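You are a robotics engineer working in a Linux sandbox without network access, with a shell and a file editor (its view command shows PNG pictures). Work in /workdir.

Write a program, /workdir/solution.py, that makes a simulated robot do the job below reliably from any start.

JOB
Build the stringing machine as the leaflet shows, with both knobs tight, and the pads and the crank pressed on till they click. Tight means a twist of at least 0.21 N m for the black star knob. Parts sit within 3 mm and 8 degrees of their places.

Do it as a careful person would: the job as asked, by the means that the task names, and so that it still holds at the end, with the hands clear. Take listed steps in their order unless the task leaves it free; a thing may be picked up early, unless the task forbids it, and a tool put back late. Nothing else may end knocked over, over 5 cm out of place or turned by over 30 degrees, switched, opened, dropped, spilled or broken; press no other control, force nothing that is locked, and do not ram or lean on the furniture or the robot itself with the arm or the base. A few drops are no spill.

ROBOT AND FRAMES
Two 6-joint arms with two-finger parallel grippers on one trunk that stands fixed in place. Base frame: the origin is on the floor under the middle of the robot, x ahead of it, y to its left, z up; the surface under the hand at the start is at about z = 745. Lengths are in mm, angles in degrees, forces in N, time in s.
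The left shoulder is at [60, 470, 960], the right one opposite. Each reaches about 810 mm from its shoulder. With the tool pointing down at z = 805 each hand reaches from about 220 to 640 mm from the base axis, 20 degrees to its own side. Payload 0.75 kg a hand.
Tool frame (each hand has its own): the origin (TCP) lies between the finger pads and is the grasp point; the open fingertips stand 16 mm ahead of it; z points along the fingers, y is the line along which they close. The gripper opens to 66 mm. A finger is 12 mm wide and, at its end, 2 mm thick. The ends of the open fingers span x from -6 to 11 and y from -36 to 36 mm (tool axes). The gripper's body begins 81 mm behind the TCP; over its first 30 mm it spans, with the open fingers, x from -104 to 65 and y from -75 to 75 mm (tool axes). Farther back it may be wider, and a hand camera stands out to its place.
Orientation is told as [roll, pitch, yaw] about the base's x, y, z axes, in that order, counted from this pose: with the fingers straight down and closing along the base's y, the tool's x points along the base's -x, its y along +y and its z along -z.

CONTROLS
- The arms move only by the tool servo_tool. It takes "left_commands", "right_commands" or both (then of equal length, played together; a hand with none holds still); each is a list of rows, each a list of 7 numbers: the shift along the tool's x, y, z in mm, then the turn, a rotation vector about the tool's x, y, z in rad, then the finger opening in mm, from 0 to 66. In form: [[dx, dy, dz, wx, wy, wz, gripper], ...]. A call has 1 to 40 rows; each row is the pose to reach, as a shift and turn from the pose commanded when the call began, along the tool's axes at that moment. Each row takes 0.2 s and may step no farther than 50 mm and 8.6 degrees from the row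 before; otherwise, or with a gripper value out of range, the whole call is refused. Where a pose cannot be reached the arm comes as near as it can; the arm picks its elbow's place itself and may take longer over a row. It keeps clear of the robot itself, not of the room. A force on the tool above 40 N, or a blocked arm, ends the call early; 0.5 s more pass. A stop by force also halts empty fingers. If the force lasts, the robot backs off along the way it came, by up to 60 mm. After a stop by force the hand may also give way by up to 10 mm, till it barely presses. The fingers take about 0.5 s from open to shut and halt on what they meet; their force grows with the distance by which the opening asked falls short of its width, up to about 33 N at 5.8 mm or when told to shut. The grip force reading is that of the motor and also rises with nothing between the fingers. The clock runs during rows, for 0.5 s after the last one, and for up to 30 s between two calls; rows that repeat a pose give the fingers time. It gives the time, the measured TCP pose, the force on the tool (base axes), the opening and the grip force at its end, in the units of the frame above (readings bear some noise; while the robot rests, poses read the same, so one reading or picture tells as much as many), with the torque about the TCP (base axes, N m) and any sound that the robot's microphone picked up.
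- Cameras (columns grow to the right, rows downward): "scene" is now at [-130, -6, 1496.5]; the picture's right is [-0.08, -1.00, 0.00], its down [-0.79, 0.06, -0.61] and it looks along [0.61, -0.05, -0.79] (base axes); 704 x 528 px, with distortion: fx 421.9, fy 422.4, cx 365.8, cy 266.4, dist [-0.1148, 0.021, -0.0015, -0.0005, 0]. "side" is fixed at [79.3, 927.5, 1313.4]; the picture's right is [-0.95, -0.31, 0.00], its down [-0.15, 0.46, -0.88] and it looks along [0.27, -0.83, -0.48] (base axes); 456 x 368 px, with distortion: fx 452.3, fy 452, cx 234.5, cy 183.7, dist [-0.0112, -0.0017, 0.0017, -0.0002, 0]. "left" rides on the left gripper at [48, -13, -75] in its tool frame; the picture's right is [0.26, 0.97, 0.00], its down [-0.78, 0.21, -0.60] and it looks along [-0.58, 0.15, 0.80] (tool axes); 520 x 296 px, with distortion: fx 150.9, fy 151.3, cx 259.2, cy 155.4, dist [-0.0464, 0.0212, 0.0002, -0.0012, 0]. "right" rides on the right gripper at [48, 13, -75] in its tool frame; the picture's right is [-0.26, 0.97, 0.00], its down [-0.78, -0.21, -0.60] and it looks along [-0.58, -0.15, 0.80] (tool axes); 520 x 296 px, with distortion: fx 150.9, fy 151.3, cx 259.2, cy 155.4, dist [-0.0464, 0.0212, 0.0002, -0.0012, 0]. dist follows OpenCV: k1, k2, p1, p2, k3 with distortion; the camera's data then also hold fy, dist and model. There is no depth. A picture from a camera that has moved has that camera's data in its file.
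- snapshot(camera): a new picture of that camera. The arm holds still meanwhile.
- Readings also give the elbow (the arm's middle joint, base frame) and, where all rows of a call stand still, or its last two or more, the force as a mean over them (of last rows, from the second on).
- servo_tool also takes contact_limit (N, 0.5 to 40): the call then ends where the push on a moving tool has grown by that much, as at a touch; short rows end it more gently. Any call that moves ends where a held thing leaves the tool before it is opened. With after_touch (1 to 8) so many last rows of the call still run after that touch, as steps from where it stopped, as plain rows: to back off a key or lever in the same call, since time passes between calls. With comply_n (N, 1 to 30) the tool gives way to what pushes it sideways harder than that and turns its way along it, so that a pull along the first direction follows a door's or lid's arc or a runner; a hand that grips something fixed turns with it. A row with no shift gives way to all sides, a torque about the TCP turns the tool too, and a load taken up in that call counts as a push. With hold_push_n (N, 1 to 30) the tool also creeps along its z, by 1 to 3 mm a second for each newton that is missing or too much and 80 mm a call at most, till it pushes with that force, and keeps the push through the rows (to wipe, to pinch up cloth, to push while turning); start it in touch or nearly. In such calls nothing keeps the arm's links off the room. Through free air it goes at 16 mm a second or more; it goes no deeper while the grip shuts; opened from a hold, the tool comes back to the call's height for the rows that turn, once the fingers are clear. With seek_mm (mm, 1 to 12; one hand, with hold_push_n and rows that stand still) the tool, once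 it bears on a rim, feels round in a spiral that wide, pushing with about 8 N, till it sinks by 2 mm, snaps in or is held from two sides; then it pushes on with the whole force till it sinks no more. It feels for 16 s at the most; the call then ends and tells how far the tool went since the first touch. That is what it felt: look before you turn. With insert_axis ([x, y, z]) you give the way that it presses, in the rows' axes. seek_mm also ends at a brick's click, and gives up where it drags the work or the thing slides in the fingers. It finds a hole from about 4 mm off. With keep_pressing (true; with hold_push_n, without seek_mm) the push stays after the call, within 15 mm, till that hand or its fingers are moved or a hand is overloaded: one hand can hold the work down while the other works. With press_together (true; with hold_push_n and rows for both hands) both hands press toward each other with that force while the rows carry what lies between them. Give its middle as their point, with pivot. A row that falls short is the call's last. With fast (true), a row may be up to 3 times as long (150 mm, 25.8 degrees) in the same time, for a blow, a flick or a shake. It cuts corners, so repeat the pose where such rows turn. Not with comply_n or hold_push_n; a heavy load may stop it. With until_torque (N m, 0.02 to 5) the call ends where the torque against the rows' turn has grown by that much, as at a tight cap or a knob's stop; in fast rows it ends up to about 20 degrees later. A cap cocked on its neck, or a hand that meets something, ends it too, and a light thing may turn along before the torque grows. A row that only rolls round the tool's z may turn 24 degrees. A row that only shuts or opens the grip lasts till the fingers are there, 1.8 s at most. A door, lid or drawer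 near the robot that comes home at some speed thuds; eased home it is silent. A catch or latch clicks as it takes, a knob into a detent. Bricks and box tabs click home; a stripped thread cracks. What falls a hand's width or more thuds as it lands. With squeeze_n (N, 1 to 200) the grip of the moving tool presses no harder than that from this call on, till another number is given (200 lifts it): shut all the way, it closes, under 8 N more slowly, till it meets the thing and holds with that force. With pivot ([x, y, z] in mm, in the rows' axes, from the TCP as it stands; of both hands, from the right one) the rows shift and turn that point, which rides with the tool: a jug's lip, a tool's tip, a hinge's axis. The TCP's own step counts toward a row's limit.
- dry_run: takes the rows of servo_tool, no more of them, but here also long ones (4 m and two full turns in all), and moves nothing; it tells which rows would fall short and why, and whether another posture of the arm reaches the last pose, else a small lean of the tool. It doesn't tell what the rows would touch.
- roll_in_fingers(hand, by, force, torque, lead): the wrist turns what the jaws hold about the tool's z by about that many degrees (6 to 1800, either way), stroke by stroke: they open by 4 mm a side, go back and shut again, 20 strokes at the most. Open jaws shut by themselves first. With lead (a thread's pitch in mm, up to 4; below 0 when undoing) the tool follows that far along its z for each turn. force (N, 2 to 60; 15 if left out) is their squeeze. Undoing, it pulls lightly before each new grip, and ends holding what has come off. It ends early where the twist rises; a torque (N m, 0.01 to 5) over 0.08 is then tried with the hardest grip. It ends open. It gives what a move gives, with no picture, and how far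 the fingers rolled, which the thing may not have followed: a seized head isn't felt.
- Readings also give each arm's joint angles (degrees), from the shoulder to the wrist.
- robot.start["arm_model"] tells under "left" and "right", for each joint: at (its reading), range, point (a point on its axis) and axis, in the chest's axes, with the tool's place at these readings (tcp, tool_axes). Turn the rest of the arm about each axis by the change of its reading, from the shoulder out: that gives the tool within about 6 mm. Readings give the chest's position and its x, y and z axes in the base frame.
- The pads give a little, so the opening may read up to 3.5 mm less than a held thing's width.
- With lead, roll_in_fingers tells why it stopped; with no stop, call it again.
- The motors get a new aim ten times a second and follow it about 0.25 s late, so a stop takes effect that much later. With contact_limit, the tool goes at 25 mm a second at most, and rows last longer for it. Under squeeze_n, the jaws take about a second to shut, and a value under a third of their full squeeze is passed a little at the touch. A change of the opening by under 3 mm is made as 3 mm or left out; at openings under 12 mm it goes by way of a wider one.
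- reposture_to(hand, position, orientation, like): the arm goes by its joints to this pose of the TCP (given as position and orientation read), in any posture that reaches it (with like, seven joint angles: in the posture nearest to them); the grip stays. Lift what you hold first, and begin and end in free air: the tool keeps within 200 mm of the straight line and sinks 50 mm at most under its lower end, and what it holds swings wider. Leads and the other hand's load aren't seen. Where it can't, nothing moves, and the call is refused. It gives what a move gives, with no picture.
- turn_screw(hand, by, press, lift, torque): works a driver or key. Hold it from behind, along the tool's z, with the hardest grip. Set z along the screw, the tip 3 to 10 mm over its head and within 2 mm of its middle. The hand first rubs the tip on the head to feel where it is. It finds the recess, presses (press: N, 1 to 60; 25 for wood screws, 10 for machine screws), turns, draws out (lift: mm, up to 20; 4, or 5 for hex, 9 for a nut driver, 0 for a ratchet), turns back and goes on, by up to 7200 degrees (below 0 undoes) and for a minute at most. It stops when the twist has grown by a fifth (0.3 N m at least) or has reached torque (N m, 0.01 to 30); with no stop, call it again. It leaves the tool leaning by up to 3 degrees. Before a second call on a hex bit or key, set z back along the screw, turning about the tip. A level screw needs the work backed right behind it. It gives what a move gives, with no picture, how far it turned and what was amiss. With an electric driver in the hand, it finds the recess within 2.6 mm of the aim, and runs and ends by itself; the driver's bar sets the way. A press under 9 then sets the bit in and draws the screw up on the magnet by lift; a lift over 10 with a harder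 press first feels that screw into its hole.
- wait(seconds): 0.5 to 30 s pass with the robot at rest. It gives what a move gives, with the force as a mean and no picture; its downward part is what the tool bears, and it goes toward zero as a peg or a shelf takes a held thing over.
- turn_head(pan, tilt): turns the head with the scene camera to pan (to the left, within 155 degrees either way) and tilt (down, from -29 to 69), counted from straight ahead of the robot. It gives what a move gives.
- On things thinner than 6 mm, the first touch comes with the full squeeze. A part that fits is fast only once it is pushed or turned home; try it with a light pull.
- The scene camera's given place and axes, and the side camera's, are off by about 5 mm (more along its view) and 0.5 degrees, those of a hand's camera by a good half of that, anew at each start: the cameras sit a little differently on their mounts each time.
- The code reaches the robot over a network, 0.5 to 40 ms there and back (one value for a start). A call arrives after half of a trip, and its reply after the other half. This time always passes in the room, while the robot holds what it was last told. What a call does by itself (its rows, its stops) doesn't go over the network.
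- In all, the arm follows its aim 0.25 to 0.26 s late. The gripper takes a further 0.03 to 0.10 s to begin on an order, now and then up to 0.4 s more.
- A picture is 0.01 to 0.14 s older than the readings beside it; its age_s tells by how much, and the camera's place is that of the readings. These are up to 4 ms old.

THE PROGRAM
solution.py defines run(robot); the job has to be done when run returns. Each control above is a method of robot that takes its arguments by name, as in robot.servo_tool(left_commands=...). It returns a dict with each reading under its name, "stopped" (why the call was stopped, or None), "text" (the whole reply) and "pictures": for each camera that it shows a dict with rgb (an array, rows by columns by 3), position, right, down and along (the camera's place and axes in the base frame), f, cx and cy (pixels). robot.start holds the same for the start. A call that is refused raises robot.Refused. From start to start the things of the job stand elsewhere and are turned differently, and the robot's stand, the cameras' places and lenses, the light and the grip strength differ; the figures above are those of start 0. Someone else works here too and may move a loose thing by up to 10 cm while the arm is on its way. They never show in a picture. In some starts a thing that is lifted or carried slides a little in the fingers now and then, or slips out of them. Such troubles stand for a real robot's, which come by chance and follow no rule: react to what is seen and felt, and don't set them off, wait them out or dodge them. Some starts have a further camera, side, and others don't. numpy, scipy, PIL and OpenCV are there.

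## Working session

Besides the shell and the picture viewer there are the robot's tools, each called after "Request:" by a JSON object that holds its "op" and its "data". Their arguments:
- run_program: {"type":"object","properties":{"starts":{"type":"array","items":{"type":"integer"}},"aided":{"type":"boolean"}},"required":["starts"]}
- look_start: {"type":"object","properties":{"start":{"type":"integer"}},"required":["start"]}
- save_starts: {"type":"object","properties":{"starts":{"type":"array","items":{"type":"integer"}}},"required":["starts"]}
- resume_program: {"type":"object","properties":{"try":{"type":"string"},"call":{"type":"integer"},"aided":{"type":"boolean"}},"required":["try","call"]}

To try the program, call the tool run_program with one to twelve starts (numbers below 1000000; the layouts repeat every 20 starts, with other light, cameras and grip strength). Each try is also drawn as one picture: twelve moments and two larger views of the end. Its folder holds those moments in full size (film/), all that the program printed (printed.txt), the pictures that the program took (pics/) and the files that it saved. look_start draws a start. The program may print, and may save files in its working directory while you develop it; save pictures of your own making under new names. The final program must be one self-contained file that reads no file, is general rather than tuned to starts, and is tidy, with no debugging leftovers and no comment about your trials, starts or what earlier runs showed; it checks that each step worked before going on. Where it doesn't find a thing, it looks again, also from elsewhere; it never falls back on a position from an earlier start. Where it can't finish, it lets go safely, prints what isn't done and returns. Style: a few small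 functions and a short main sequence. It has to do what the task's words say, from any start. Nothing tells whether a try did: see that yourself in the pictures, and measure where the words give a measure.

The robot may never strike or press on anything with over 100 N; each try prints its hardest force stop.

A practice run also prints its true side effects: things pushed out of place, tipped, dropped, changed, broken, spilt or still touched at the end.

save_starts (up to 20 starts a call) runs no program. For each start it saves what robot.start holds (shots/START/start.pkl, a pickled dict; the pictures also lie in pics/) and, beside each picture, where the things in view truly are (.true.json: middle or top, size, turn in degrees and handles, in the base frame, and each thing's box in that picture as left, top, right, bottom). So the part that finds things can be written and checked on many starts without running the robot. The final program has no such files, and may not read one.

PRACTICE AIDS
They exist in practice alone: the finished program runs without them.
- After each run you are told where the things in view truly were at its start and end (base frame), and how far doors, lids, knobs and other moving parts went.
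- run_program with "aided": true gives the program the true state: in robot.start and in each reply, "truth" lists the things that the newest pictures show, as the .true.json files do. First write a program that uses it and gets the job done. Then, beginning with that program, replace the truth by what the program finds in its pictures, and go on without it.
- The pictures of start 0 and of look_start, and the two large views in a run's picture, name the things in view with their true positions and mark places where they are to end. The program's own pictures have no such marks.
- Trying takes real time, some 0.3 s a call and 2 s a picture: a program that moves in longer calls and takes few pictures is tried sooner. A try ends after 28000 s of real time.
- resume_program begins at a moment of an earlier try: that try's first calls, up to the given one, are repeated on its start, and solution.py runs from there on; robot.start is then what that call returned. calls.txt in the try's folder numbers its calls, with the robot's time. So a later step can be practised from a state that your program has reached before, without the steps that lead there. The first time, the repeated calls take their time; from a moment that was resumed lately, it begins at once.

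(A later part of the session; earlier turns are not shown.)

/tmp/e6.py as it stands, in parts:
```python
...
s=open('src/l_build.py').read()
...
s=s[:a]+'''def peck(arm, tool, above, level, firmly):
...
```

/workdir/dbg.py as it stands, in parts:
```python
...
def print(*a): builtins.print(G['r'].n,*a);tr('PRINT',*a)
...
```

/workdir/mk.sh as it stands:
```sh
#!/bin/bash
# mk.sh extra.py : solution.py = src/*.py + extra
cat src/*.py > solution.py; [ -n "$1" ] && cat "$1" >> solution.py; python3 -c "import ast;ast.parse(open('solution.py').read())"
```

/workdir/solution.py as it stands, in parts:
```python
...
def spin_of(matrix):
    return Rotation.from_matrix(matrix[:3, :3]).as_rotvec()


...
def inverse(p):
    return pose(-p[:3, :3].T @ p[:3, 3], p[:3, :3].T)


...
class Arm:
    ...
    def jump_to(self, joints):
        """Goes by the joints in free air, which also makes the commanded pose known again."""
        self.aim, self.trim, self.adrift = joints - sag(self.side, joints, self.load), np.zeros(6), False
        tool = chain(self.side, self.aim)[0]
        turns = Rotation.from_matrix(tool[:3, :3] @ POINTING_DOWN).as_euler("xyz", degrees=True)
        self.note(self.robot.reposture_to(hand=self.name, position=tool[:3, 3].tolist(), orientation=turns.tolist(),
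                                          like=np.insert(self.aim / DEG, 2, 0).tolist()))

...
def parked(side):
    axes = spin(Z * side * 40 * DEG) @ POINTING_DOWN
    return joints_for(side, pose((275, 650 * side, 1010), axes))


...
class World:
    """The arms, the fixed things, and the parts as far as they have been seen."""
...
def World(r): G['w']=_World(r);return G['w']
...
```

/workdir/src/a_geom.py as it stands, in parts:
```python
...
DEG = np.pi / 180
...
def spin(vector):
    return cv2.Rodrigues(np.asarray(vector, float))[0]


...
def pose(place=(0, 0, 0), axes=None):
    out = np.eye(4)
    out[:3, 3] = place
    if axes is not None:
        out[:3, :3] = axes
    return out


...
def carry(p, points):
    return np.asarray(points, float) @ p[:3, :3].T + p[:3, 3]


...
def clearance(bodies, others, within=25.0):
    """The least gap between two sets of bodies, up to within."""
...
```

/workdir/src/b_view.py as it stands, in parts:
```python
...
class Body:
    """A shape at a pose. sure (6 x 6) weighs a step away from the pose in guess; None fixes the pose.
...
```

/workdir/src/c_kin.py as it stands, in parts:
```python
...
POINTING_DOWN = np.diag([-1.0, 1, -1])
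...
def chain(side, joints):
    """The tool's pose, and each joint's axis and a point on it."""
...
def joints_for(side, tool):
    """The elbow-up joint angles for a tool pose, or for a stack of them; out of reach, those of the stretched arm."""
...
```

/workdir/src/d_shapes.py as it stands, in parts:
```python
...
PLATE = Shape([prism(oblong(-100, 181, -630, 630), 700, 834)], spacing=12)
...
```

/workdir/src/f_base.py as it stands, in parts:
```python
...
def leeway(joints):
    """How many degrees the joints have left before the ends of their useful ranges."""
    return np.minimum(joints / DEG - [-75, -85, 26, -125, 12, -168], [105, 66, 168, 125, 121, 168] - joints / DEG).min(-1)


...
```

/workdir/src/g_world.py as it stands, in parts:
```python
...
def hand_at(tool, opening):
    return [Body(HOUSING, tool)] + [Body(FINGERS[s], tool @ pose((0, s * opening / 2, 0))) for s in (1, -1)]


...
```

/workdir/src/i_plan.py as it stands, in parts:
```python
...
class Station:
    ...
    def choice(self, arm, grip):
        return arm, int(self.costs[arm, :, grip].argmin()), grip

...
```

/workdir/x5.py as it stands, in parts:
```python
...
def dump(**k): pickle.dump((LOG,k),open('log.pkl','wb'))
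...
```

```bash
cd /workdir && cat > t20.py <<'E'
from rv import *
np.set_printoptions(precision=1,suppress=True,linewidth=200)
k=pickle.load(open('runs/%s/views.pkl'%sys.argv[1],'rb'));lo,hi=map(int,sys.argv[2:4])
for n,side,act,adrift,load,aim,j,F,ja in k['calls']:
    if lo<=n<=hi: print(n,side,act,adrift,j/DEG,np.array(ja),chain(side,j)[0][:3,3])
E
python t20.py 036_start56 568 587; sed -n 572,582p runs/036_start56/calls.txt | cut -c1-300; cat src/f_base.py | sed -n 1,200p | grep -n "def parked" -A8
```

```text
568 -1 True True [ 39.9  29.8  81.2  -3.6  69.7 -75.8] [ 39.9  29.8   0.   81.2  -3.6  69.7 -75.8] [ 435.1 -172.   883.6]
568 1 False True [-40.2 -14.9 114.8  -0.2  79.4   0.1] [-40.2 -14.8   0.  114.7  -0.2  79.6  -0.1] [ 272.3  650.2 1013.8]
569 -1 True True [ 39.8  27.8  78.3  -3.3  75.1 -76. ] [ 39.8  27.9   0.   78.   -3.3  75.2 -76.1] [ 433.7 -172.9  914.9]
569 1 False True [-40.2 -14.9 114.8  -0.2  79.4   0.1] [-40.2 -14.8   0.  114.7  -0.2  79.6  -0.1] [ 272.3  650.2 1013.8]
571 -1 True False [ 51.   28.6  69.9 -20.5  85.9 -83.1] [ 51.1  28.7   0.   69.7 -20.6  85.9 -83.1] [ 415.8 -140.8  963.9]
571 1 False True [-40.2 -14.9 114.8  -0.2  79.4   0.1] [-40.2 -14.8   0.  114.7  -0.2  79.6  -0.1] [ 272.3  650.2 1013.8]
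573 -1 True False [  31.3   47.1   37.4   13.8  112.1 -100.5] [  31.3   47.2    0.    37.2   13.8  112.1 -100.6] [ 465.9 -171.6  963.2]
573 1 False True [-40.2 -14.9 114.8  -0.2  79.4   0.1] [-40.2 -14.8   0.  114.7  -0.2  79.6  -0.1] [ 272.3  650.2 1013.8]
575 -1 True False [  27.8   28.1   62.6   14.3   93.  -109.2] [  27.8   28.2    0.    62.4   14.2   93.1 -109.2] [ 463.1 -202.2  999.6]
575 1 False True [-40.2 -14.9 114.8  -0.2  79.4   0.1] [-40.2 -14.8   0.  114.7  -0.2  79.6  -0.1] [ 272.3  650.2 1013.8]
577 -1 True False [  52.7   29.4   59.8  -20.5   95.  -135.3] [  52.7   29.4    0.    59.7  -20.5   95.  -135.3] [ 409.1 -126.6 1010.1]
577 1 False True [-40.2 -14.9 114.8  -0.2  79.4   0.1] [-40.2 -14.8   0.  114.7  -0.2  79.6  -0.1] [ 272.3  650.2 1013.8]
579 -1 True False [  24.3    3.8  148.6  -47.    56.2 -121.2] [  24.4    3.8    0.   148.6  -47.    56.2 -121.2] [ 264.7 -510.6  838.7]
579 1 False True [-40.2 -14.9 114.8  -0.2  79.4   0.1] [-40.2 -14.8   0.  114.7  -0.2  79.6  -0.1] [ 272.3  650.2 1013.8]
580 -1 True False [  24.4    5.4  148.7  -46.9   55.5 -121.1] [  24.3    5.4    0.   148.6  -46.9   55.5 -121.1] [ 262.2 -510.3  832.5]
580 1 False True [-40.2 -14.9 114.8  -0.2  79.4   0.1] [-40.2 -14.8   0.  114.7  -0.2  79.6  -0.1] [ 272.3  650.2 1013.8]
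581 -1 True False [  59.4   -2.   112.7  -40.    52.2 -108.9] [  59.4   -2.     0.   112.6  -40.    52.2 -109. ] [ 352.  -175.7 1000. ]
581 1 False True [-40.2 -14.9 114.8  -0.2  79.4   0.1] [-40.2 -14.8   0.  114.7  -0.2  79.6  -0.1] [ 272.3  650.2 1013.8]
583 -1 True False [  27.9   26.3   62.3   12.6   93.7 -107.4] [  27.9   26.3    0.    62.2   12.6   93.7 -107.5] [ 462.5 -207.7 1015.3]
583 1 False True [-40.2 -14.9 114.8  -0.2  79.4   0.1] [-40.2 -14.8   0.  114.7  -0.2  79.6  -0.1] [ 272.3  650.2 1013.8]
585 -1 True False [  24.    -3.5  148.8  -47.1   61.6 -121.7] [  24.1   -3.4    0.   148.7  -47.1   61.6 -121.7] [ 265.8 -519.1  870.2]
585 1 False True [-40.2 -14.9 114.8  -0.2  79.4   0.1] [-40.2 -14.8   0.  114.7  -0.2  79.6  -0.1] [ 272.3  650.2 1013.8]
586 -1 True False [  24.     4.5  149.   -47.    55.9 -121.7] [  24.1    4.6    0.   148.9  -47.    55.9 -121.6] [ 260.8 -513.   835.3]
586 1 False True [-40.2 -14.9 114.8  -0.2  79.4  -0. ] [-40.2 -14.8   0.  114.7  -0.2  79.6  -0.1] [ 272.3  650.2 1013.8]
587 -1 True False [  59.5   -2.1  112.6  -39.9   53.  -108.9] [  59.5   -2.     0.   112.4  -39.9   53.1 -108.9] [ 350.9 -177.3 1000.7]
587 1 False True [-40.2 -14.9 114.8  -0.2  79.4   0.1] [-40.2 -14.8   0.  114.7  -0.2  79.6  -0.1] [ 272.3  650.2 1013.8]
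572 1657.5 s snapshot
573 1663.0 s servo_tool
574 1663.0 s snapshot
575 1666.8 s servo_tool
576 1666.8 s snapshot
577 1670.6 s servo_tool
578 1670.6 s snapshot
579 1682.0 s servo_tool
580 1682.8 s servo_tool
581 1686.8 s servo_tool
582 1686.8 s snapshot
94:def parked(side):
95-    axes = spin(Z * side * 40 * DEG) @ POINTING_DOWN
96-    return joints_for(side, pose((275, 650 * side, 1010), axes))
97-
98-
99-def calibration_views(arm, base, turn):
100-    """Hand pictures of the base and the nearer board from many sides."""
101-    near = np.array([-100, 0, DECK]) if arm.side > 0 else np.array([190, 0, DECK])
102-    views = []
```

```bash
cd /workdir && grep -n "tower" runs/036_start53/trace.txt | head -40 | cut -c1-220
```

```text
1:63/182 found 27 views [('bar', 232, -19, 786, 0.61), ('fork', 549, -492, 765, 0.56), ('fork', 554, 273, 765, 0.52), ('wheel', 269, -369, 759, 0.54), ('ring', 297, 394, 758, 0.71), ('tower', 383, -440, 776, 0.74), ('tow
22:177/487 ===== tower
23:185/515 inspect tower 0.48 False [199.8 219.7 772.9] [-0.2  0.   1. ] T[-3.6 -0.5 -0.9] y173 t14
25:201/563 PRINT trying again: the fingers didn't get down to the tower
26:213/588 found 3 views [('tower', 200, 219, 772, 0.56)] missing []
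27:219/605 inspect tower 0.44 False [200.3 218.7 771.3] [-0.2  0.   1. ] T[-4.1  0.4  0.7] y173 t14
29:234/652 PRINT trying again: the fingers didn't get down to the tower
30:246/677 found 3 views [('tower', 200, 220, 772, 0.54)] missing []
31:252/694 inspect tower 0.44 False [200.1 218.9 771.1] [-0.2  0.   1. ] T[-3.9  0.2  0.9] y173 t14
33:267/740 PRINT trying again: the fingers didn't get down to the tower
34:280/767 found 3 views [('tower', 200, 219, 771, 0.54)] missing []
35:286/783 inspect tower 0.44 False [200.1 218.6 771. ] [-0.2  0.1  1. ] T[-3.9  0.5  1. ] y173 t14
37:299/827 PRINT trying again: the fingers didn't get down to the tower
38:311/852 found 3 views [('tower', 200, 219, 771, 0.56)] missing []
39:317/869 inspect tower 0.43 False [200.1 218.8 771. ] [-0.2  0.1  1. ] T[-3.9  0.4  1. ] y173 t14
41:331/914 PRINT trying again: the fingers didn't get down to the tower
42:343/940 found 3 views [('tower', 200, 219, 770, 0.56)] missing []
43:349/957 inspect tower 0.45 False [200.4 218.8 771.4] [-0.2  0.   1. ] T[-4.2  0.3  0.6] y173 t14
45:364/1004 PRINT trying again: the fingers didn't get down to the tower
46:377/1030 found 3 views [('tower', 200, 218, 770, 0.57)] missing []
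47:383/1047 inspect tower 0.43 False [200.3 218.7 771.6] [-0.2  0.1  1. ] T[-4.1  0.4  0.4] y173 t14
49:396/1090 PRINT trying again: the fingers didn't get down to the tower
50:409/1117 found 3 views [('tower', 200, 219, 770, 0.57)] missing []
51:415/1133 inspect tower 0.45 False [200.1 218.7 771.1] [-0.2  0.   1. ] T[-3.9  0.4  0.9] y173 t14
53:428/1177 PRINT trying again: the fingers didn't get down to the tower
54:441/1204 found 3 views [('tower', 200, 219, 769, 0.58)] missing []
55:447/1221 inspect tower 0.42 False [200.3 218.7 771.2] [-0.2  0.1  1. ] T[-4.1  0.5  0.8] y173 t14
57:460/1264 PRINT trying again: the fingers didn't get down to the tower
58:472/1290 found 3 views [('tower', 201, 219, 770, 0.51)] missing []
59:478/1306 inspect tower 0.43 False [200.2 218.9 771. ] [-0.2  0.   1. ] T[-4.   0.3  1. ] y173 t14
61:496/1359 take tower left True merit 0.59 lean 7 open 58 gap 39.3 [199.9 219.3 769.8]
64:514/1408 gauge tower -0.2 [ 0.3 -0.4 -0.   0.   0.   0.1] m 0.69 T[-4.6  2.3 -0.1] y-91 t0
65:514/1408 ===== tower
67:525/1436 take tower right True merit 0.76 lean 0 open 58 gap 38.9 [ 384.2 -439.9  776.5]
70:527/1440 PRINT trying again: the tower slipped out of the right hand
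71:543/1473 found 5 views [('tower', 364, -439, 777, 0.87)] missing []
73:552/1501 take tower right False merit 0.02 lean 0 open 58 gap 58.0 [ 364.1 -439.   776.5]
74:558/1515 PRINT trying again: the tower is no longer where it was
75:570/1544 found 4 views [('tower', 382, -490, 777, 0.74)] missing []
77:584/1583 take tower right True merit 0.73 lean 0 open 58 gap 39.1 [ 382.4 -489.2  776.5]
```

```bash
cd /workdir && cat > t20.py <<'E'
from rv import *
np.set_printoptions(precision=1,suppress=True,linewidth=200)
k=pickle.load(open('runs/%s/views.pkl'%sys.argv[1],'rb'));lo,hi=map(int,sys.argv[2:4])
for n,side,act,adrift,load,aim,j,F,ja in k['calls']:
    if lo<=n<=hi and act: print(n,side,'j',j/DEG,'aim-j',(aim-j)/DEG,chain(side,j)[0][:3,3],chain(side,j)[0][:3,2].round(2).tolist(),'F',F[:3])
E
python t20.py 036_start56 579 586; python t20.py 036_start53 186 202;python t20.py 036_start53 479 496; sed -n 24p runs/036_start53/trace.txt; sed -n 1,60p src/f_base.py | grep -n "def leeway" -A12; grep -n "def leeway" -A12 src/*.py; grep -n "def in_reach" -A12 src/*.py
```

```text
579 -1 j [  24.3    3.8  148.6  -47.    56.2 -121.2] aim-j [-0.3  0.1 -0.1 -0.1  0.1  0.1] [ 264.7 -510.6  838.7] [0.03, -0.65, -0.76] F [1.6 3.9 3.4]
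580 -1 j [  24.4    5.4  148.7  -46.9   55.5 -121.1] aim-j [-0.3  3.4 -0.1 -0.2 -2.5 -0. ] [ 262.2 -510.3  832.5] [0.01, -0.65, -0.76] F [0.6 0.3 3.7]
581 -1 j [  59.4   -2.   112.7  -40.    52.2 -108.9] aim-j [-0.3 -0.5 -0.5  1.9 -2.4 -0.8] [ 352.  -175.7 1000. ] [0.62, 0.05, -0.78] F [ 0.1 -1.8 -4.4]
583 -1 j [  27.9   26.3   62.3   12.6   93.7 -107.4] aim-j [-0.5  1.1 -0.7  1.9 -0.4 -1.3] [ 462.5 -207.7 1015.3] [-0.14, 0.17, -0.98] F [-12.1  -5.4  -5.5]
585 -1 j [  24.    -3.5  148.8  -47.1   61.6 -121.7] aim-j [ 0.   3.4 -0.3 -0.  -2.6  0.1] [ 265.8 -519.1  870.2] [0.06, -0.68, -0.73] F [0.9 1.4 3.4]
586 -1 j [  24.     4.5  149.   -47.    55.9 -121.7] aim-j [ 0.1  4.3 -0.5 -0.2 -3.   0.1] [ 260.8 -513.   835.3] [0.01, -0.66, -0.75] F [-0.2  0.6  2.4]
186 1 j [-29.4  -9.6 110.9   2.6  84.   10.2] aim-j [-0.4 -0.9 -0.2 -0.  -0.  -0.5] [ 312.7  602.1 1008.8] [-0.06, -0.08, -0.99] F [8.1 3.7 2.9]
187 1 j [-40.2 -13.8 114.2  -0.1  79.3  -0. ] aim-j [-0.  -1.1  0.1 -0.1 -0.1 -0.1] [ 275.7  653.  1011.6] [0.0, 0.0, -1.0] F [6.8 5.  2.5]
188 -1 j [ 29.7  30.4  74.5  -0.8  71.2 104.3] aim-j [-0.1 -0.2 -1.2 -0.  -0.2  0.2] [ 501.8 -220.7  912. ] [0.07, 0.02, -1.0] F [-10.6  -6.    0. ]
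189 -1 j [ 47.4  42.5  63.6  -0.9  69.  130.8] aim-j [ 0.4 -0.5 -0.9 -0.2 -0.2  0.8] [436.2 -65.5 859.2] [0.07, 0.05, -1.0] F [-8.5 -9.9  1.1]
190 -1 j [ 47.5  45.1  64.4  -1.   65.6 131.1] aim-j [ 0.3 -0.7  0.1 -0.1 -0.3  0.5] [437.2 -63.4 830.4] [0.07, 0.05, -1.0] F [-0.4 -1.4  3.3]
191 -1 j [ 47.5  45.2  65.3  -1.2  64.5 131.2] aim-j [ 0.3 -0.5 -0.6  0.4  0.1  0.4] [436.5 -64.7 824.2] [0.07, 0.05, -1.0] F [-2.2 -3.7  2.9]
192 -1 j [ 47.5  45.4  64.8  -0.8  64.7 131.3] aim-j [ 0.3 -0.6 -0.4  0.   0.1  0.4] [436.9 -62.6 825.2] [0.07, 0.06, -1.0] F [-0.8 -2.3  2.4]
193 -1 j [ 47.5  46.   65.   -0.8  63.7 131.4] aim-j [ 0.3 -0.5 -0.2 -0.2 -0.1  0.3] [437.5 -61.7 818.6] [0.07, 0.06, -1.0] F [1.2 1.1 4.1]
194 -1 j [ 47.6  46.1  65.1  -1.1  63.5 131.5] aim-j [0.2 2.1 1.2 0.1 0.4 0.2] [437.7 -61.8 817.9] [0.08, 0.06, -1.0] F [-0.9 -0.7 24.4]
195 1 j [  48.     6.4  123.8    6.2   55.1 -119.6] aim-j [ 0.2 -0.2  0.1  0.2 -0.  -0.6] [250.5 231.9 859.7] [-0.13, 0.01, -0.99] F [0.  0.  3.8]
196 1 j [  57.4    8.3  125.     6.8   52.5 -132.7] aim-j [ 0.3 -0.  -0.1  0.3 -0.  -0.3] [207.  206.  844.4] [-0.13, 0.03, -0.99] F [ 1.  -1.3  3.6]
198 1 j [  58.6   12.4  127.8    5.2   44.2 -131.2] aim-j [ 0.2 -0.3  0.2  0.1 -0.4 -0. ] [205.7 207.1 811. ] [-0.09, 0.03, -1.0] F [ 1.9 -1.1  3.4]
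199 1 j [  58.7   12.4  127.8    5.4   44.  -131.1] aim-j [ 0.1 -0.3  0.1  0.2 -0.1 -0.6] [205.5 205.9 811.1] [-0.09, 0.02, -1.0] F [ 0.9 -1.8  4.3]
200 1 j [  58.5   12.1  128.1    5.8   43.9 -131.6] aim-j [ 0.2 -0.3  0.1 -0.1  0.  -0.3] [204.8 207.2 811.4] [-0.1, 0.02, -1.0] F [ 1.3 -2.3  3.2]
201 1 j [  58.4   16.3  128.9    6.5   39.  -132.7] aim-j [ 0.2  0.6  0.1 -0.1 -0.9 -0.1] [204.3 207.9 786.2] [-0.1, 0.02, -0.99] F [ 0.8 -1.2  3.1]
202 1 j [  58.4   16.3  128.9    6.4   38.9 -132.7] aim-j [ 0.2  0.6  0.1  0.  -0.8 -0.1] [204.6 207.9 786.1] [-0.1, 0.02, -1.0] F [0.3 1.1 0.1]
479 1 j [-28.9 -13.5 114.    5.2  82.4 -23.2] aim-j [-0.2 -0.9  0.5 -0.2 -1.8  0.4] [ 307.8  586.3 1012.3] [-0.0, -0.1, -0.99] F [ 1.  -0.7 -3.8]
480 1 j [-40.2 -14.5 113.4   0.1  80.7  -0.3] aim-j [-0.  -0.8  0.4 -0.3 -1.6  0.6] [ 274.7  651.2 1019.2] [0.01, 0.0, -1.0] F [ 1.7  0.2 -3.2]
481 -1 j [ 29.6  30.7  74.   -0.6  71.2 104.2] aim-j [ 0.2 -0.3 -1.2 -0.2 -0.1  0.4] [ 503.6 -220.8  911.5] [0.07, 0.03, -1.0] F [-11.8  -6.7  -0.2]
482 -1 j [ 47.5  42.6  63.3  -0.9  68.9 131.3] aim-j [ 0.3 -0.5 -1.1 -0.2  0.   0.4] [436.3 -63.5 859.3] [0.07, 0.06, -1.0] F [ -9.5 -11.2   0.1]
483 -1 j [ 47.5  45.1  64.2  -0.8  65.4 131.5] aim-j [ 0.3 -0.6 -0.1 -0.2  0.   0.3] [437.7 -61.3 831.4] [0.07, 0.06, -1.0] F [1.8 0.  3.6]
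484 -1 j [ 47.6  45.3  65.1  -0.9  64.5 131.5] aim-j [ 0.2 -0.5 -0.7  0.1  0.3  0.2] [436.1 -62.3 825. ] [0.07, 0.06, -1.0] F [-1.5 -2.1  2.1]
485 -1 j [ 47.6  45.9  65.2  -0.9  63.7 131.6] aim-j [ 0.2 -0.3 -0.4 -0.2 -0.1  0.2] [436.3 -62.1 818.5] [0.07, 0.06, -1.0] F [ 0.3 -0.9  4.2]
486 -1 j [ 47.6  46.   65.2  -1.   63.7 131.5] aim-j [ 0.3  2.2  1.1 -0.1  0.1  0.2] [436.7 -62.5 818. ] [0.07, 0.06, -1.0] F [-4.8 -6.7 23.5]
487 1 j [  45.2    3.4  124.9    7.2   55.2 -118. ] aim-j [ 0.3  1.   0.6  0.4 -2.  -0.8] [258.1 241.5 871.7] [-0.11, -0.03, -0.99] F [ 0.9 -1.5  4.1]
488 1 j [  56.5    5.9  126.7    8.3   51.3 -133.8] aim-j [ 0.3  1.   0.5  0.3 -1.7 -0.7] [206.3 208.3 851.1] [-0.13, -0.01, -0.99] F [ 1.2 -1.2  4.3]
490 1 j [  56.8   11.2  127.6    8.7   46.1 -135.1] aim-j [ 0.5  1.   0.4  0.  -1.8 -0.2] [205.7 208.  819.2] [-0.13, 0.01, -0.99] F [-0.2  0.3  2.9]
491 1 j [  57.    11.2  127.7    8.    45.9 -134.5] aim-j [ 0.2  1.   0.3  0.7 -1.6 -0.8] [205.7 208.4 818.6] [-0.13, 0.01, -0.99] F [ 1.6 -2.5  1.2]
492 1 j [  56.6   12.1  127.6    8.8   45.  -135.2] aim-j [ 0.6  1.1  0.5  0.2 -1.8 -0.5] [207.2 207.4 814. ] [-0.13, 0.0, -0.99] F [ 1.9 -0.5  4.1]
493 1 j [  57.1   12.   128.     8.3   44.6 -134.7] aim-j [ 0.3  1.4  0.3  0.6 -1.7 -0.9] [205.5 208.1 813.2] [-0.13, 0.01, -0.99] F [ 1.2 -1.1  4.2]
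494 1 j [  57.1   17.   128.9    9.3   38.7 -136.1] aim-j [ 0.3  1.4  0.1  0.6 -1.4 -0.9] [204.9 208.5 782.7] [-0.13, 0.01, -0.99] F [ 1.7 -1.1  4.2]
495 1 j [  57.1   17.   129.     9.5   38.6 -136.5] aim-j [ 0.3  1.4  0.   0.4 -1.4 -0.4] [204.5 208.5 782.4] [-0.13, 0.01, -0.99] F [ 1.2 -1.3  6.7]
496 1 j [  57.3    8.   127.2    7.7   49.2 -134.4] aim-j [ 0.2 -0.1 -0.6  0.2 -1.2  0. ] [203.8 208.5 837.4] [-0.13, 0.01, -0.99] F [ 0.7  0.6 -7.2]
194/545   bear right 18.0 F[-0.9 -0.7 24.4]
src/f_base.py:84:def leeway(joints):
src/f_base.py-85-    """How many degrees the joints have left before the ends of their useful ranges."""
src/f_base.py-86-    return np.minimum(joints / DEG - [-75, -85, 26, -125, 12, -168], [105, 66, 168, 125, 121, 168] - joints / DEG).min(-1)
src/f_base.py-87-
src/f_base.py-88-
src/f_base.py-89-def in_reach(arm, tool):
src/f_base.py-90-    joints = arm.joints_to(tool)
src/f_base.py-91-    return joints if leeway(joints) > 2 else None
src/f_base.py-92-
src/f_base.py-93-
src/f_base.py-94-def parked(side):
src/f_base.py-95-    axes = spin(Z * side * 40 * DEG) @ POINTING_DOWN
src/f_base.py-96-    return joints_for(side, pose((275, 650 * side, 1010), axes))
src/f_base.py:89:def in_reach(arm, tool):
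src/f_base.py-90-    joints = arm.joints_to(tool)
src/f_base.py-91-    return joints if leeway(joints) > 2 else None
src/f_base.py-92-
src/f_base.py-93-
src/f_base.py-94-def parked(side):
src/f_base.py-95-    axes = spin(Z * side * 40 * DEG) @ POINTING_DOWN
src/f_base.py-96-    return joints_for(side, pose((275, 650 * side, 1010), axes))
src/f_base.py-97-
src/f_base.py-98-
src/f_base.py-99-def calibration_views(arm, base, turn):
src/f_base.py-100-    """Hand pictures of the base and the nearer board from many sides."""
src/f_base.py-101-    near = np.array([-100, 0, DECK]) if arm.side > 0 else np.array([190, 0, DECK])
```

```bash
cd /workdir && cp solution.py sol_keep.py && cat > x1.py <<'E'

def run(robot):
    w=World(robot)
    for a in w.arms: a.jump_to(parked(a.side))
    def dry(a,goal,n=8):
        aims=np.linspace(a.aim,goal,n+1)[1:]
        steps=[inverse(chain(a.side,a.aim)[0])@chain(a.side,aim)[0] for aim in aims]
        rows=[[*map(float,np.r_[s[:3,3],spin_of(s),66])] for s in steps]
        t=time.time();r=robot.dry_run(**{a.name+'_commands':rows});print(time.time()-t,{k:v for k,v in r.items() if k not in('text','pictures')},r['text'])
    import time
    dry(w.arms[1],np.array([24.4,9.4,148.7,-46.9,52.5,-121.1])*DEG)
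    dry(w.arms[1],np.array([24.4,3.4,148.7,-46.9,56.5,-121.1])*DEG)
    dry(w.arms[0],np.array([58.4,17.5,128.9,6.5,38.,-132.7])*DEG)
    dry(w.arms[0],np.array([58.4,14,128.9,6.5,41.,-132.7])*DEG)
    dry(w.arms[0],np.array([58.4,17.5,128.9,6.5,38.,-132.7])*DEG,1)
E
./mk.sh x1.py
```

```text
(no output)
```

Request:
{"op": "run_program", "data": {"starts": [56]}}

```text
start 56: the program ran to its end; ended at 5 s after 7 calls; force stops 0; side effects: none; picture: runs/037_start56/film.png
truly, at the start (base frame, mm): white bearing ring middle [358.0, 191.0, 760.0], turned 46.0 degrees; turntable bar middle [246.0, -67.0, 786.0], turned -94.0 degrees; yellow lock pin middle [238.0, 234.0, 775.0], turned -86.0 degrees; black tower middle [247.0, 289.0, 776.0], turned 20.0 degrees; support fork middle [524.0, 262.0, 765.0], turned 118.0 degrees; black tower middle [417.0, -509.0, 776.0], turned 88.0 degrees; support fork middle [557.0, -522.0, 765.0], turned -50.0 degrees; toothed wheel middle [316.0, -367.0, 759.0], turned 88.0 degrees; green string drum middle [411.0, -370.0, 771.0], turned 88.0 degrees; black star knob middle [367.0, 265.0, 765.0], turned -112.0 degrees; red side pad middle [472.0, 404.0, 755.0], turned -111.0 degrees; red side pad middle [335.0, 334.0, 764.0], turned -75.0 degrees; black star knob middle [414.0, -441.0, 765.0], turned 88.0 degrees; red side pad middle [353.0, -311.0, 754.0], turned 178.0 degrees; red side pad middle [261.0, -564.0, 754.0], turned -7.0 degrees; winding crank middle [330.0, -485.0, 764.0], turned 84.0 degrees
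truly, at the end (base frame, mm): white bearing ring middle [358.0, 191.0, 760.0], turned 46.0 degrees; turntable bar middle [246.0, -67.0, 786.0], turned -94.0 degrees; yellow lock pin middle [238.0, 234.0, 775.0], turned -86.0 degrees; black tower middle [247.0, 289.0, 776.0], turned 20.0 degrees; support fork middle [524.0, 262.0, 765.0], turned 118.0 degrees; black tower middle [417.0, -509.0, 776.0], turned 88.0 degrees; support fork middle [557.0, -522.0, 765.0], turned -50.0 degrees; toothed wheel middle [316.0, -367.0, 759.0], turned 88.0 degrees; green string drum middle [411.0, -370.0, 771.0], turned 88.0 degrees; black star knob middle [367.0, 265.0, 765.0], turned -112.0 degrees; red side pad middle [472.0, 404.0, 755.0], turned -111.0 degrees; red side pad middle [335.0, 334.0, 764.0], turned -75.0 degrees; black star knob middle [414.0, -441.0, 765.0], turned 88.0 degrees; red side pad middle [353.0, -311.0, 754.0], turned 178.0 degrees; red side pad middle [261.0, -564.0, 754.0], turned -7.0 degrees; winding crank middle [330.0, -485.0, 764.0], turned 84.0 degrees
0.11145257949829102 {'stopped': None, 'right hand would fall short': 'row 7, 8 (row 7: joint 6 at its end (1 is at the shoulder); short by 8.0 mm and 79.0 degrees; no clear posture reaches the last pose from here; it does with the tool turned by [15.0, 1.0, -1.0] degrees about the base axes)'} right hand would fall short: row 7, 8 (row 7: joint 6 at its end (1 is at the shoulder); short by 8.0 mm and 79.0 degrees; no clear posture reaches the last pose from here; it does with the tool turned by [15.0, 1.0, -1.0] degrees about the base axes)
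0.11731457710266113 {'stopped': None, 'right hand would fall short': 'row 7, 8 (row 7: joint 6 at its end (1 is at the shoulder); short by 6.0 mm and 76.0 degrees; another posture of the arm reaches the last pose)'} right hand would fall short: row 7, 8 (row 7: joint 6 at its end (1 is at the shoulder); short by 6.0 mm and 76.0 degrees; another posture of the arm reaches the last pose)
0.12161445617675781 {'stopped': None, 'left hand would fall short': 'row 7, 8 (row 7: joint 6 at its end (1 is at the shoulder); short by 17.0 mm and 71.0 degrees; no clear posture reaches the last pose from here; it does with the tool turned by [-15.0, 2.0, 2.0] degrees about the base axes)'} left hand would fall short: row 7, 8 (row 7: joint 6 at its end (1 is at the shoulder); short by 17.0 mm and 71.0 degrees; no clear posture reaches the last pose from here; it does with the tool turned by [-15.0, 2.0, 2.0] degrees about the base axes)
0.12575984001159668 {'stopped': None, 'left hand would fall short': 'row 7, 8 (row 7: joint 6 at its end (1 is at the shoulder); short by 17.0 mm and 71.0 degrees; another posture of the arm reaches the last pose)'} left hand would fall short: row 7, 8 (row 7: joint 6 at its end (1 is at the shoulder); short by 17.0 mm and 71.0 degrees; another posture of the arm reaches the last pose)
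0.0713491439819336 {'stopped': None, 'left hand would fall short': 'row 1 (row 1: joint 6 at its end (1 is at the shoulder); short by 142.0 mm and 38.0 degrees; no clear posture reaches the last pose from here; it does with the tool turned by [-15.0, 2.0, 2.0] degrees about the base axes)'} left hand would fall short: row 1 (row 1: joint 6 at its end (1 is at the shoulder); short by 142.0 mm and 38.0 degrees; no clear posture reaches the last pose from here; it does with the tool turned by [-15.0, 2.0, 2.0] degrees about the base axes)
```

```bash
cd /workdir && cat > x1.py <<'E'

def run(robot):
    import pickle
    w=World(robot)
    for a in w.arms: a.jump_to(parked(a.side))
    rng=np.random.default_rng(0);out=[];plate=[Body(PLATE,np.eye(4))]
    for a in w.arms:
        a.jump_to(joints_for(a.side,pose((330,330*a.side,1000),POINTING_DOWN)))
        n=0
        while n<500:
            spot=np.array([rng.uniform(170,330),a.side*rng.uniform(0,680),rng.uniform(750,900)])
            t=pose(spot,spin(Z*rng.uniform(-np.pi,np.pi))@spin(X*rng.uniform(0,55)*DEG)@spin(Z*rng.uniform(-np.pi,np.pi))@POINTING_DOWN)
            j=joints_for(a.side,t)
            if leeway(j)<3: continue
            op=rng.choice([20,66])
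            c=clearance(hand_at(t,op),plate,80)
            if not (-5<c<60 or (c>=60 and rng.random()<0.1)): continue
            s=inverse(chain(a.side,a.aim)[0])@t
            r=robot.dry_run(**{a.name+'_commands':[[*map(float,np.r_[s[:3,3],spin_of(s),op])]]})
            out.append((a.side,t,op,c,r['text']));n+=1
        a.jump_to(parked(a.side))
    pickle.dump(out,open('dry.pkl','wb'))
E
./mk.sh x1.py
```

```text
(no output)
```

Request:
{"op": "run_program", "data": {"starts": [56]}}

```text
start 56: the program ran to its end; ended at 17 s after 1006 calls; force stops 0; side effects: none; picture: runs/038_start56/film.png
truly, at the start (base frame, mm): white bearing ring middle [358.0, 191.0, 760.0], turned 46.0 degrees; turntable bar middle [246.0, -67.0, 786.0], turned -94.0 degrees; yellow lock pin middle [238.0, 234.0, 775.0], turned -86.0 degrees; black tower middle [247.0, 289.0, 776.0], turned 20.0 degrees; support fork middle [524.0, 262.0, 765.0], turned 118.0 degrees; black tower middle [417.0, -509.0, 776.0], turned 88.0 degrees; support fork middle [557.0, -522.0, 765.0], turned -50.0 degrees; toothed wheel middle [316.0, -367.0, 759.0], turned 88.0 degrees; green string drum middle [411.0, -370.0, 771.0], turned 88.0 degrees; black star knob middle [367.0, 265.0, 765.0], turned -112.0 degrees; red side pad middle [472.0, 404.0, 755.0], turned -111.0 degrees; red side pad middle [335.0, 334.0, 764.0], turned -75.0 degrees; black star knob middle [414.0, -441.0, 765.0], turned 88.0 degrees; red side pad middle [353.0, -311.0, 754.0], turned 178.0 degrees; red side pad middle [261.0, -564.0, 754.0], turned -7.0 degrees; winding crank middle [330.0, -485.0, 764.0], turned 84.0 degrees
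truly, at the end (base frame, mm): white bearing ring middle [358.0, 191.0, 760.0], turned 46.0 degrees; turntable bar middle [246.0, -67.0, 786.0], turned -94.0 degrees; yellow lock pin middle [238.0, 234.0, 775.0], turned -86.0 degrees; black tower middle [247.0, 289.0, 776.0], turned 20.0 degrees; support fork middle [524.0, 262.0, 765.0], turned 118.0 degrees; black tower middle [417.0, -509.0, 776.0], turned 88.0 degrees; support fork middle [557.0, -522.0, 765.0], turned -50.0 degrees; toothed wheel middle [316.0, -367.0, 759.0], turned 88.0 degrees; green string drum middle [411.0, -370.0, 771.0], turned 88.0 degrees; black star knob middle [367.0, 265.0, 765.0], turned -112.0 degrees; red side pad middle [472.0, 404.0, 755.0], turned -111.0 degrees; red side pad middle [335.0, 334.0, 764.0], turned -75.0 degrees; black star knob middle [414.0, -441.0, 765.0], turned 88.0 degrees; red side pad middle [353.0, -311.0, 754.0], turned 178.0 degrees; red side pad middle [261.0, -564.0, 754.0], turned -7.0 degrees; winding crank middle [330.0, -485.0, 764.0], turned 84.0 degrees
```

```bash
cd /workdir && cat > t21.py <<'E'
from rv import *
import collections,re
np.set_printoptions(precision=1,suppress=True,linewidth=200)
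d=pickle.load(open('runs/038_start56/dry.pkl','rb'))
print(collections.Counter(re.sub(r'-?[\d.]+','#',t[4])[:230] for t in d).most_common(14))
bad=np.array(['no clear' in t[4] or 'robot' in t[4] or 'itself' in t[4] for t in d]);c=np.array([t[3] for t in d])
for lo in range(-5,70,5): m=(c>=lo)&(c<lo+5);print(lo,m.sum(),bad[m].sum())
print(sum(c>=70),bad[c>=70].sum())
E
python t21.py
```

```text
[('every row is in reach', 814), ('right hand would fall short: row # (row #: joint # at its end (# is at the shoulder); short by # mm and # degrees; another posture of the arm reaches the last pose)', 43), ("left hand would fall short: row # (row #: the arm would meet the robot's body; short by # mm and # degrees; no clear posture reaches the last pose from here; it does with the tool turned by [#, #, #] degrees about the base axes)", 37), ("right hand would fall short: row # (row #: the arm would meet the robot's body; short by # mm and # degrees; no clear posture reaches the last pose from here; it does with the tool turned by [#, #, #] degrees about the base axes)", 32), ('left hand would fall short: row # (row #: joint # at its end (# is at the shoulder); short by # mm and # degrees; another posture of the arm reaches the last pose)', 30), ("left hand would fall short: row # (row #: the arm would meet the robot's body; short by # mm and # degrees; no clear posture reaches the last pose from here)", 13), ("right hand would fall short: row # (row #: the arm would meet the robot's body; short by # mm and # degrees; no clear posture reaches the last pose from here)", 10), ('left hand would fall short: row # (row #: joint # at its end (# is at the shoulder); short by # mm and # degrees; no clear posture reaches the last pose from here; it does with the tool turned by [#, #, #] degrees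 about the base a', 7), ('right hand would fall short: row # (row #: joint # at its end (# is at the shoulder); short by # mm and # degrees; no clear posture reaches the last pose from here; it does with the tool turned by [#, #, #] degrees about the base ', 6), ("right hand would fall short: row # (row #: the arm would meet the robot's body; short by # mm and # degrees; another posture of the arm reaches the last pose)", 4), ("left hand would fall short: row # (row #: the arm would meet the robot's body; short by # mm and # degrees; another posture of the arm reaches the last pose)", 2), ('left hand would fall short: row # (row #: joint # at its end (# is at the shoulder); short by # mm and # degrees; no clear posture reaches the last pose from here)', 1), ('right hand would fall short: row # (row #: joint # at its end (# is at the shoulder); short by # mm and # degrees; no clear posture reaches the last pose from here)', 1)]
-5 40 31
0 87 38
5 52 10
10 71 10
15 99 10
20 74 5
25 83 4
30 88 1
35 81 3
40 64 1
45 92 0
50 70 0
55 58 0
60 6 0
65 6 0
29 0
```

```bash
cd /workdir && cat > t21.py <<'E'
from rv import *
np.set_printoptions(precision=0,suppress=True,linewidth=200)
d=pickle.load(open('runs/038_start56/dry.pkl','rb'))
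P=[Body(PLATE,np.eye(4))]
for side,t,op,c,text in sorted(d,key=lambda e:-e[3]):
    if "robot's body" in text and c>5:
        pts=np.vstack([carry(b.pose,b.shape.points) for b in hand_at(t,op)]);dist=np.linalg.norm(np.maximum(0,np.maximum(pts-[181,630,834],[-100,-630,700]-pts)),axis=1);p=pts[dist.argmin()]
        print(side,op,'c %.0f'%c,t[:3,3],'near',p,'tool',carry(inverse(t),p),'j3 %.0f'%(joints_for(side,t)[2]/DEG),text.split('short by ')[1].split(';')[0])
E
python t21.py
```

```text
1 20 c 39 [202. 507. 891.] near [189. 513. 875.] tool [ 10. -11.  16.] j3 153 7.0 mm and 2.0 degrees
1 20 c 38 [172. 378. 895.] near [182. 379. 876.] tool [ 6. 12. 16.] j3 146 4.0 mm and 2.0 degrees
-1 20 c 36 [ 183. -503.  890.] near [ 171. -504.  875.] tool [  1. -11.  16.] j3 152 31.0 mm and 7.0 degrees
-1 20 c 32 [ 176. -532.  887.] near [ 175. -542.  868.] tool [10. 11. 16.] j3 140 23.0 mm and 14.0 degrees
1 20 c 30 [202. 422. 880.] near [197. 429. 865.] tool [ -1. -13.  10.] j3 162 25.0 mm and 12.0 degrees
1 66 c 28 [203. 442. 874.] near [167. 443. 868.] tool [ 3. 33. 16.] j3 147 6.0 mm and 2.0 degrees
1 66 c 27 [191. 518. 886.] near [164. 527. 861.] tool [ 1. 34. 16.] j3 147 22.0 mm and 5.0 degrees
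-1 66 c 24 [ 204. -469.  871.] near [ 173. -489.  865.] tool [ 1. 34. 16.] j3 153 6.0 mm and 3.0 degrees
-1 20 c 23 [ 253. -444.  785.] near [ 174. -528.  863.] tool [-100.   23.  -94.] j3 149 10.0 mm and 6.0 degrees
1 20 c 23 [179. 441. 879.] near [186. 438. 861.] tool [  1. -11.  16.] j3 154 23.0 mm and 12.0 degrees
-1 66 c 22 [ 230. -616.  829.] near [ 192. -554.  861.] tool [-24. -57. -50.] j3 159 79.0 mm and 40.0 degrees
1 20 c 21 [185. 475. 880.] near [178. 468. 863.] tool [  1. -11.  16.] j3 141 10.0 mm and 2.0 degrees
1 66 c 20 [181. 496. 878.] near [153. 491. 854.] tool [ 1. 34. 16.] j3 162 43.0 mm and 15.0 degrees
1 66 c 20 [173. 500. 870.] near [137. 508. 859.] tool [ 10. -34.  16.] j3 156 46.0 mm and 15.0 degrees
1 20 c 19 [206. 354. 813.] near [200. 336. 811.] tool [ 1. 11. 16.] j3 149 13.0 mm and 9.0 degrees
1 66 c 19 [212. 440. 862.] near [197. 406. 853.] tool [ 1. 34. 16.] j3 159 6.0 mm and 5.0 degrees
1 20 c 18 [178. 678. 814.] near [171. 650. 847.] tool [-15. -24. -33.] j3 142 81.0 mm and 12.0 degrees
1 20 c 17 [240. 526. 825.] near [194. 551. 854.] tool [ 22. -36. -42.] j3 160 29.0 mm and 9.0 degrees
1 20 c 17 [222. 517. 829.] near [201. 513. 841.] tool [ 10.  20. -10.] j3 151 15.0 mm and 5.0 degrees
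1 20 c 17 [222. 510. 850.] near [198. 512. 848.] tool [ 17. -15.  -8.] j3 157 23.0 mm and 4.0 degrees
-1 20 c 15 [ 252. -378.  823.] near [ 164. -483.  849.] tool [-100.   23.  -94.] j3 157 20.0 mm and 15.0 degrees
-1 20 c 12 [ 211. -485.  852.] near [ 195. -481.  840.] tool [11. 14. 10.] j3 159 6.0 mm and 1.0 degrees
1 20 c 12 [200. 507. 846.] near [195. 493. 839.] tool [-2. 14.  7.] j3 159 12.0 mm and 7.0 degrees
1 20 c 12 [210. 497. 796.] near [195. 512. 835.] tool [-15. -24. -34.] j3 153 5.0 mm and 3.0 degrees
1 20 c 11 [213. 480. 854.] near [184. 340. 847.] tool [-104.  -23.  -96.] j3 160 29.0 mm and 11.0 degrees
1 20 c 11 [227. 151. 792.] near [194. 176. 843.] tool [-22.  36. -50.] j3 127 4.0 mm and 2.0 degrees
-1 20 c 10 [228. -90. 804.] near [185. -90. 845.] tool [ 24.  34. -42.] j3 108 9.0 mm and 1.0 degrees
1 20 c 10 [215.  57. 838.] near [193.  57. 837.] tool [ 13. -17.  -1.] j3 111 4.0 mm and 1.0 degrees
-1 20 c 10 [ 185. -425.  862.] near [ 179. -415.  844.] tool [ 9. 12. 16.] j3 154 6.0 mm and 1.0 degrees
-1 66 c 9 [ 181. -663.  786.] near [ 122. -640.  835.] tool [-24.  57. -50.] j3 147 107.0 mm and 22.0 degrees
-1 20 c 9 [ 213. -131.  832.] near [ 191. -121.  839.] tool [ 15. -20.  -8.] j3 113 13.0 mm and 4.0 degrees
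1 66 c 9 [171. 490. 851.] near [190. 489. 819.] tool [  9. -33.  16.] j3 148 51.0 mm and 18.0 degrees
-1 20 c 9 [ 208. -589.  841.] near [ 191. -575.  837.] tool [ 13. -17.  -1.] j3 159 17.0 mm and 5.0 degrees
1 20 c 8 [213. 366. 816.] near [190. 369. 836.] tool [-10. -20. -19.] j3 154 16.0 mm and 8.0 degrees
-1 20 c 8 [228. -28. 789.] near [189. -39. 840.] tool [-22.  36. -50.] j3 88 15.0 mm and 6.0 degrees
1 20 c 7 [208. 592. 803.] near [188. 634. 837.] tool [  4. -36. -45.] j3 123 39.0 mm and 11.0 degrees
1 20 c 6 [228. 380. 767.] near [187. 388. 832.] tool [-24. -36. -64.] j3 153 23.0 mm and 13.0 degrees
1 20 c 5 [202.  26. 835.] near [187.  28. 834.] tool [ -3. -15.   3.] j3 87 29.0 mm and 8.0 degrees
```

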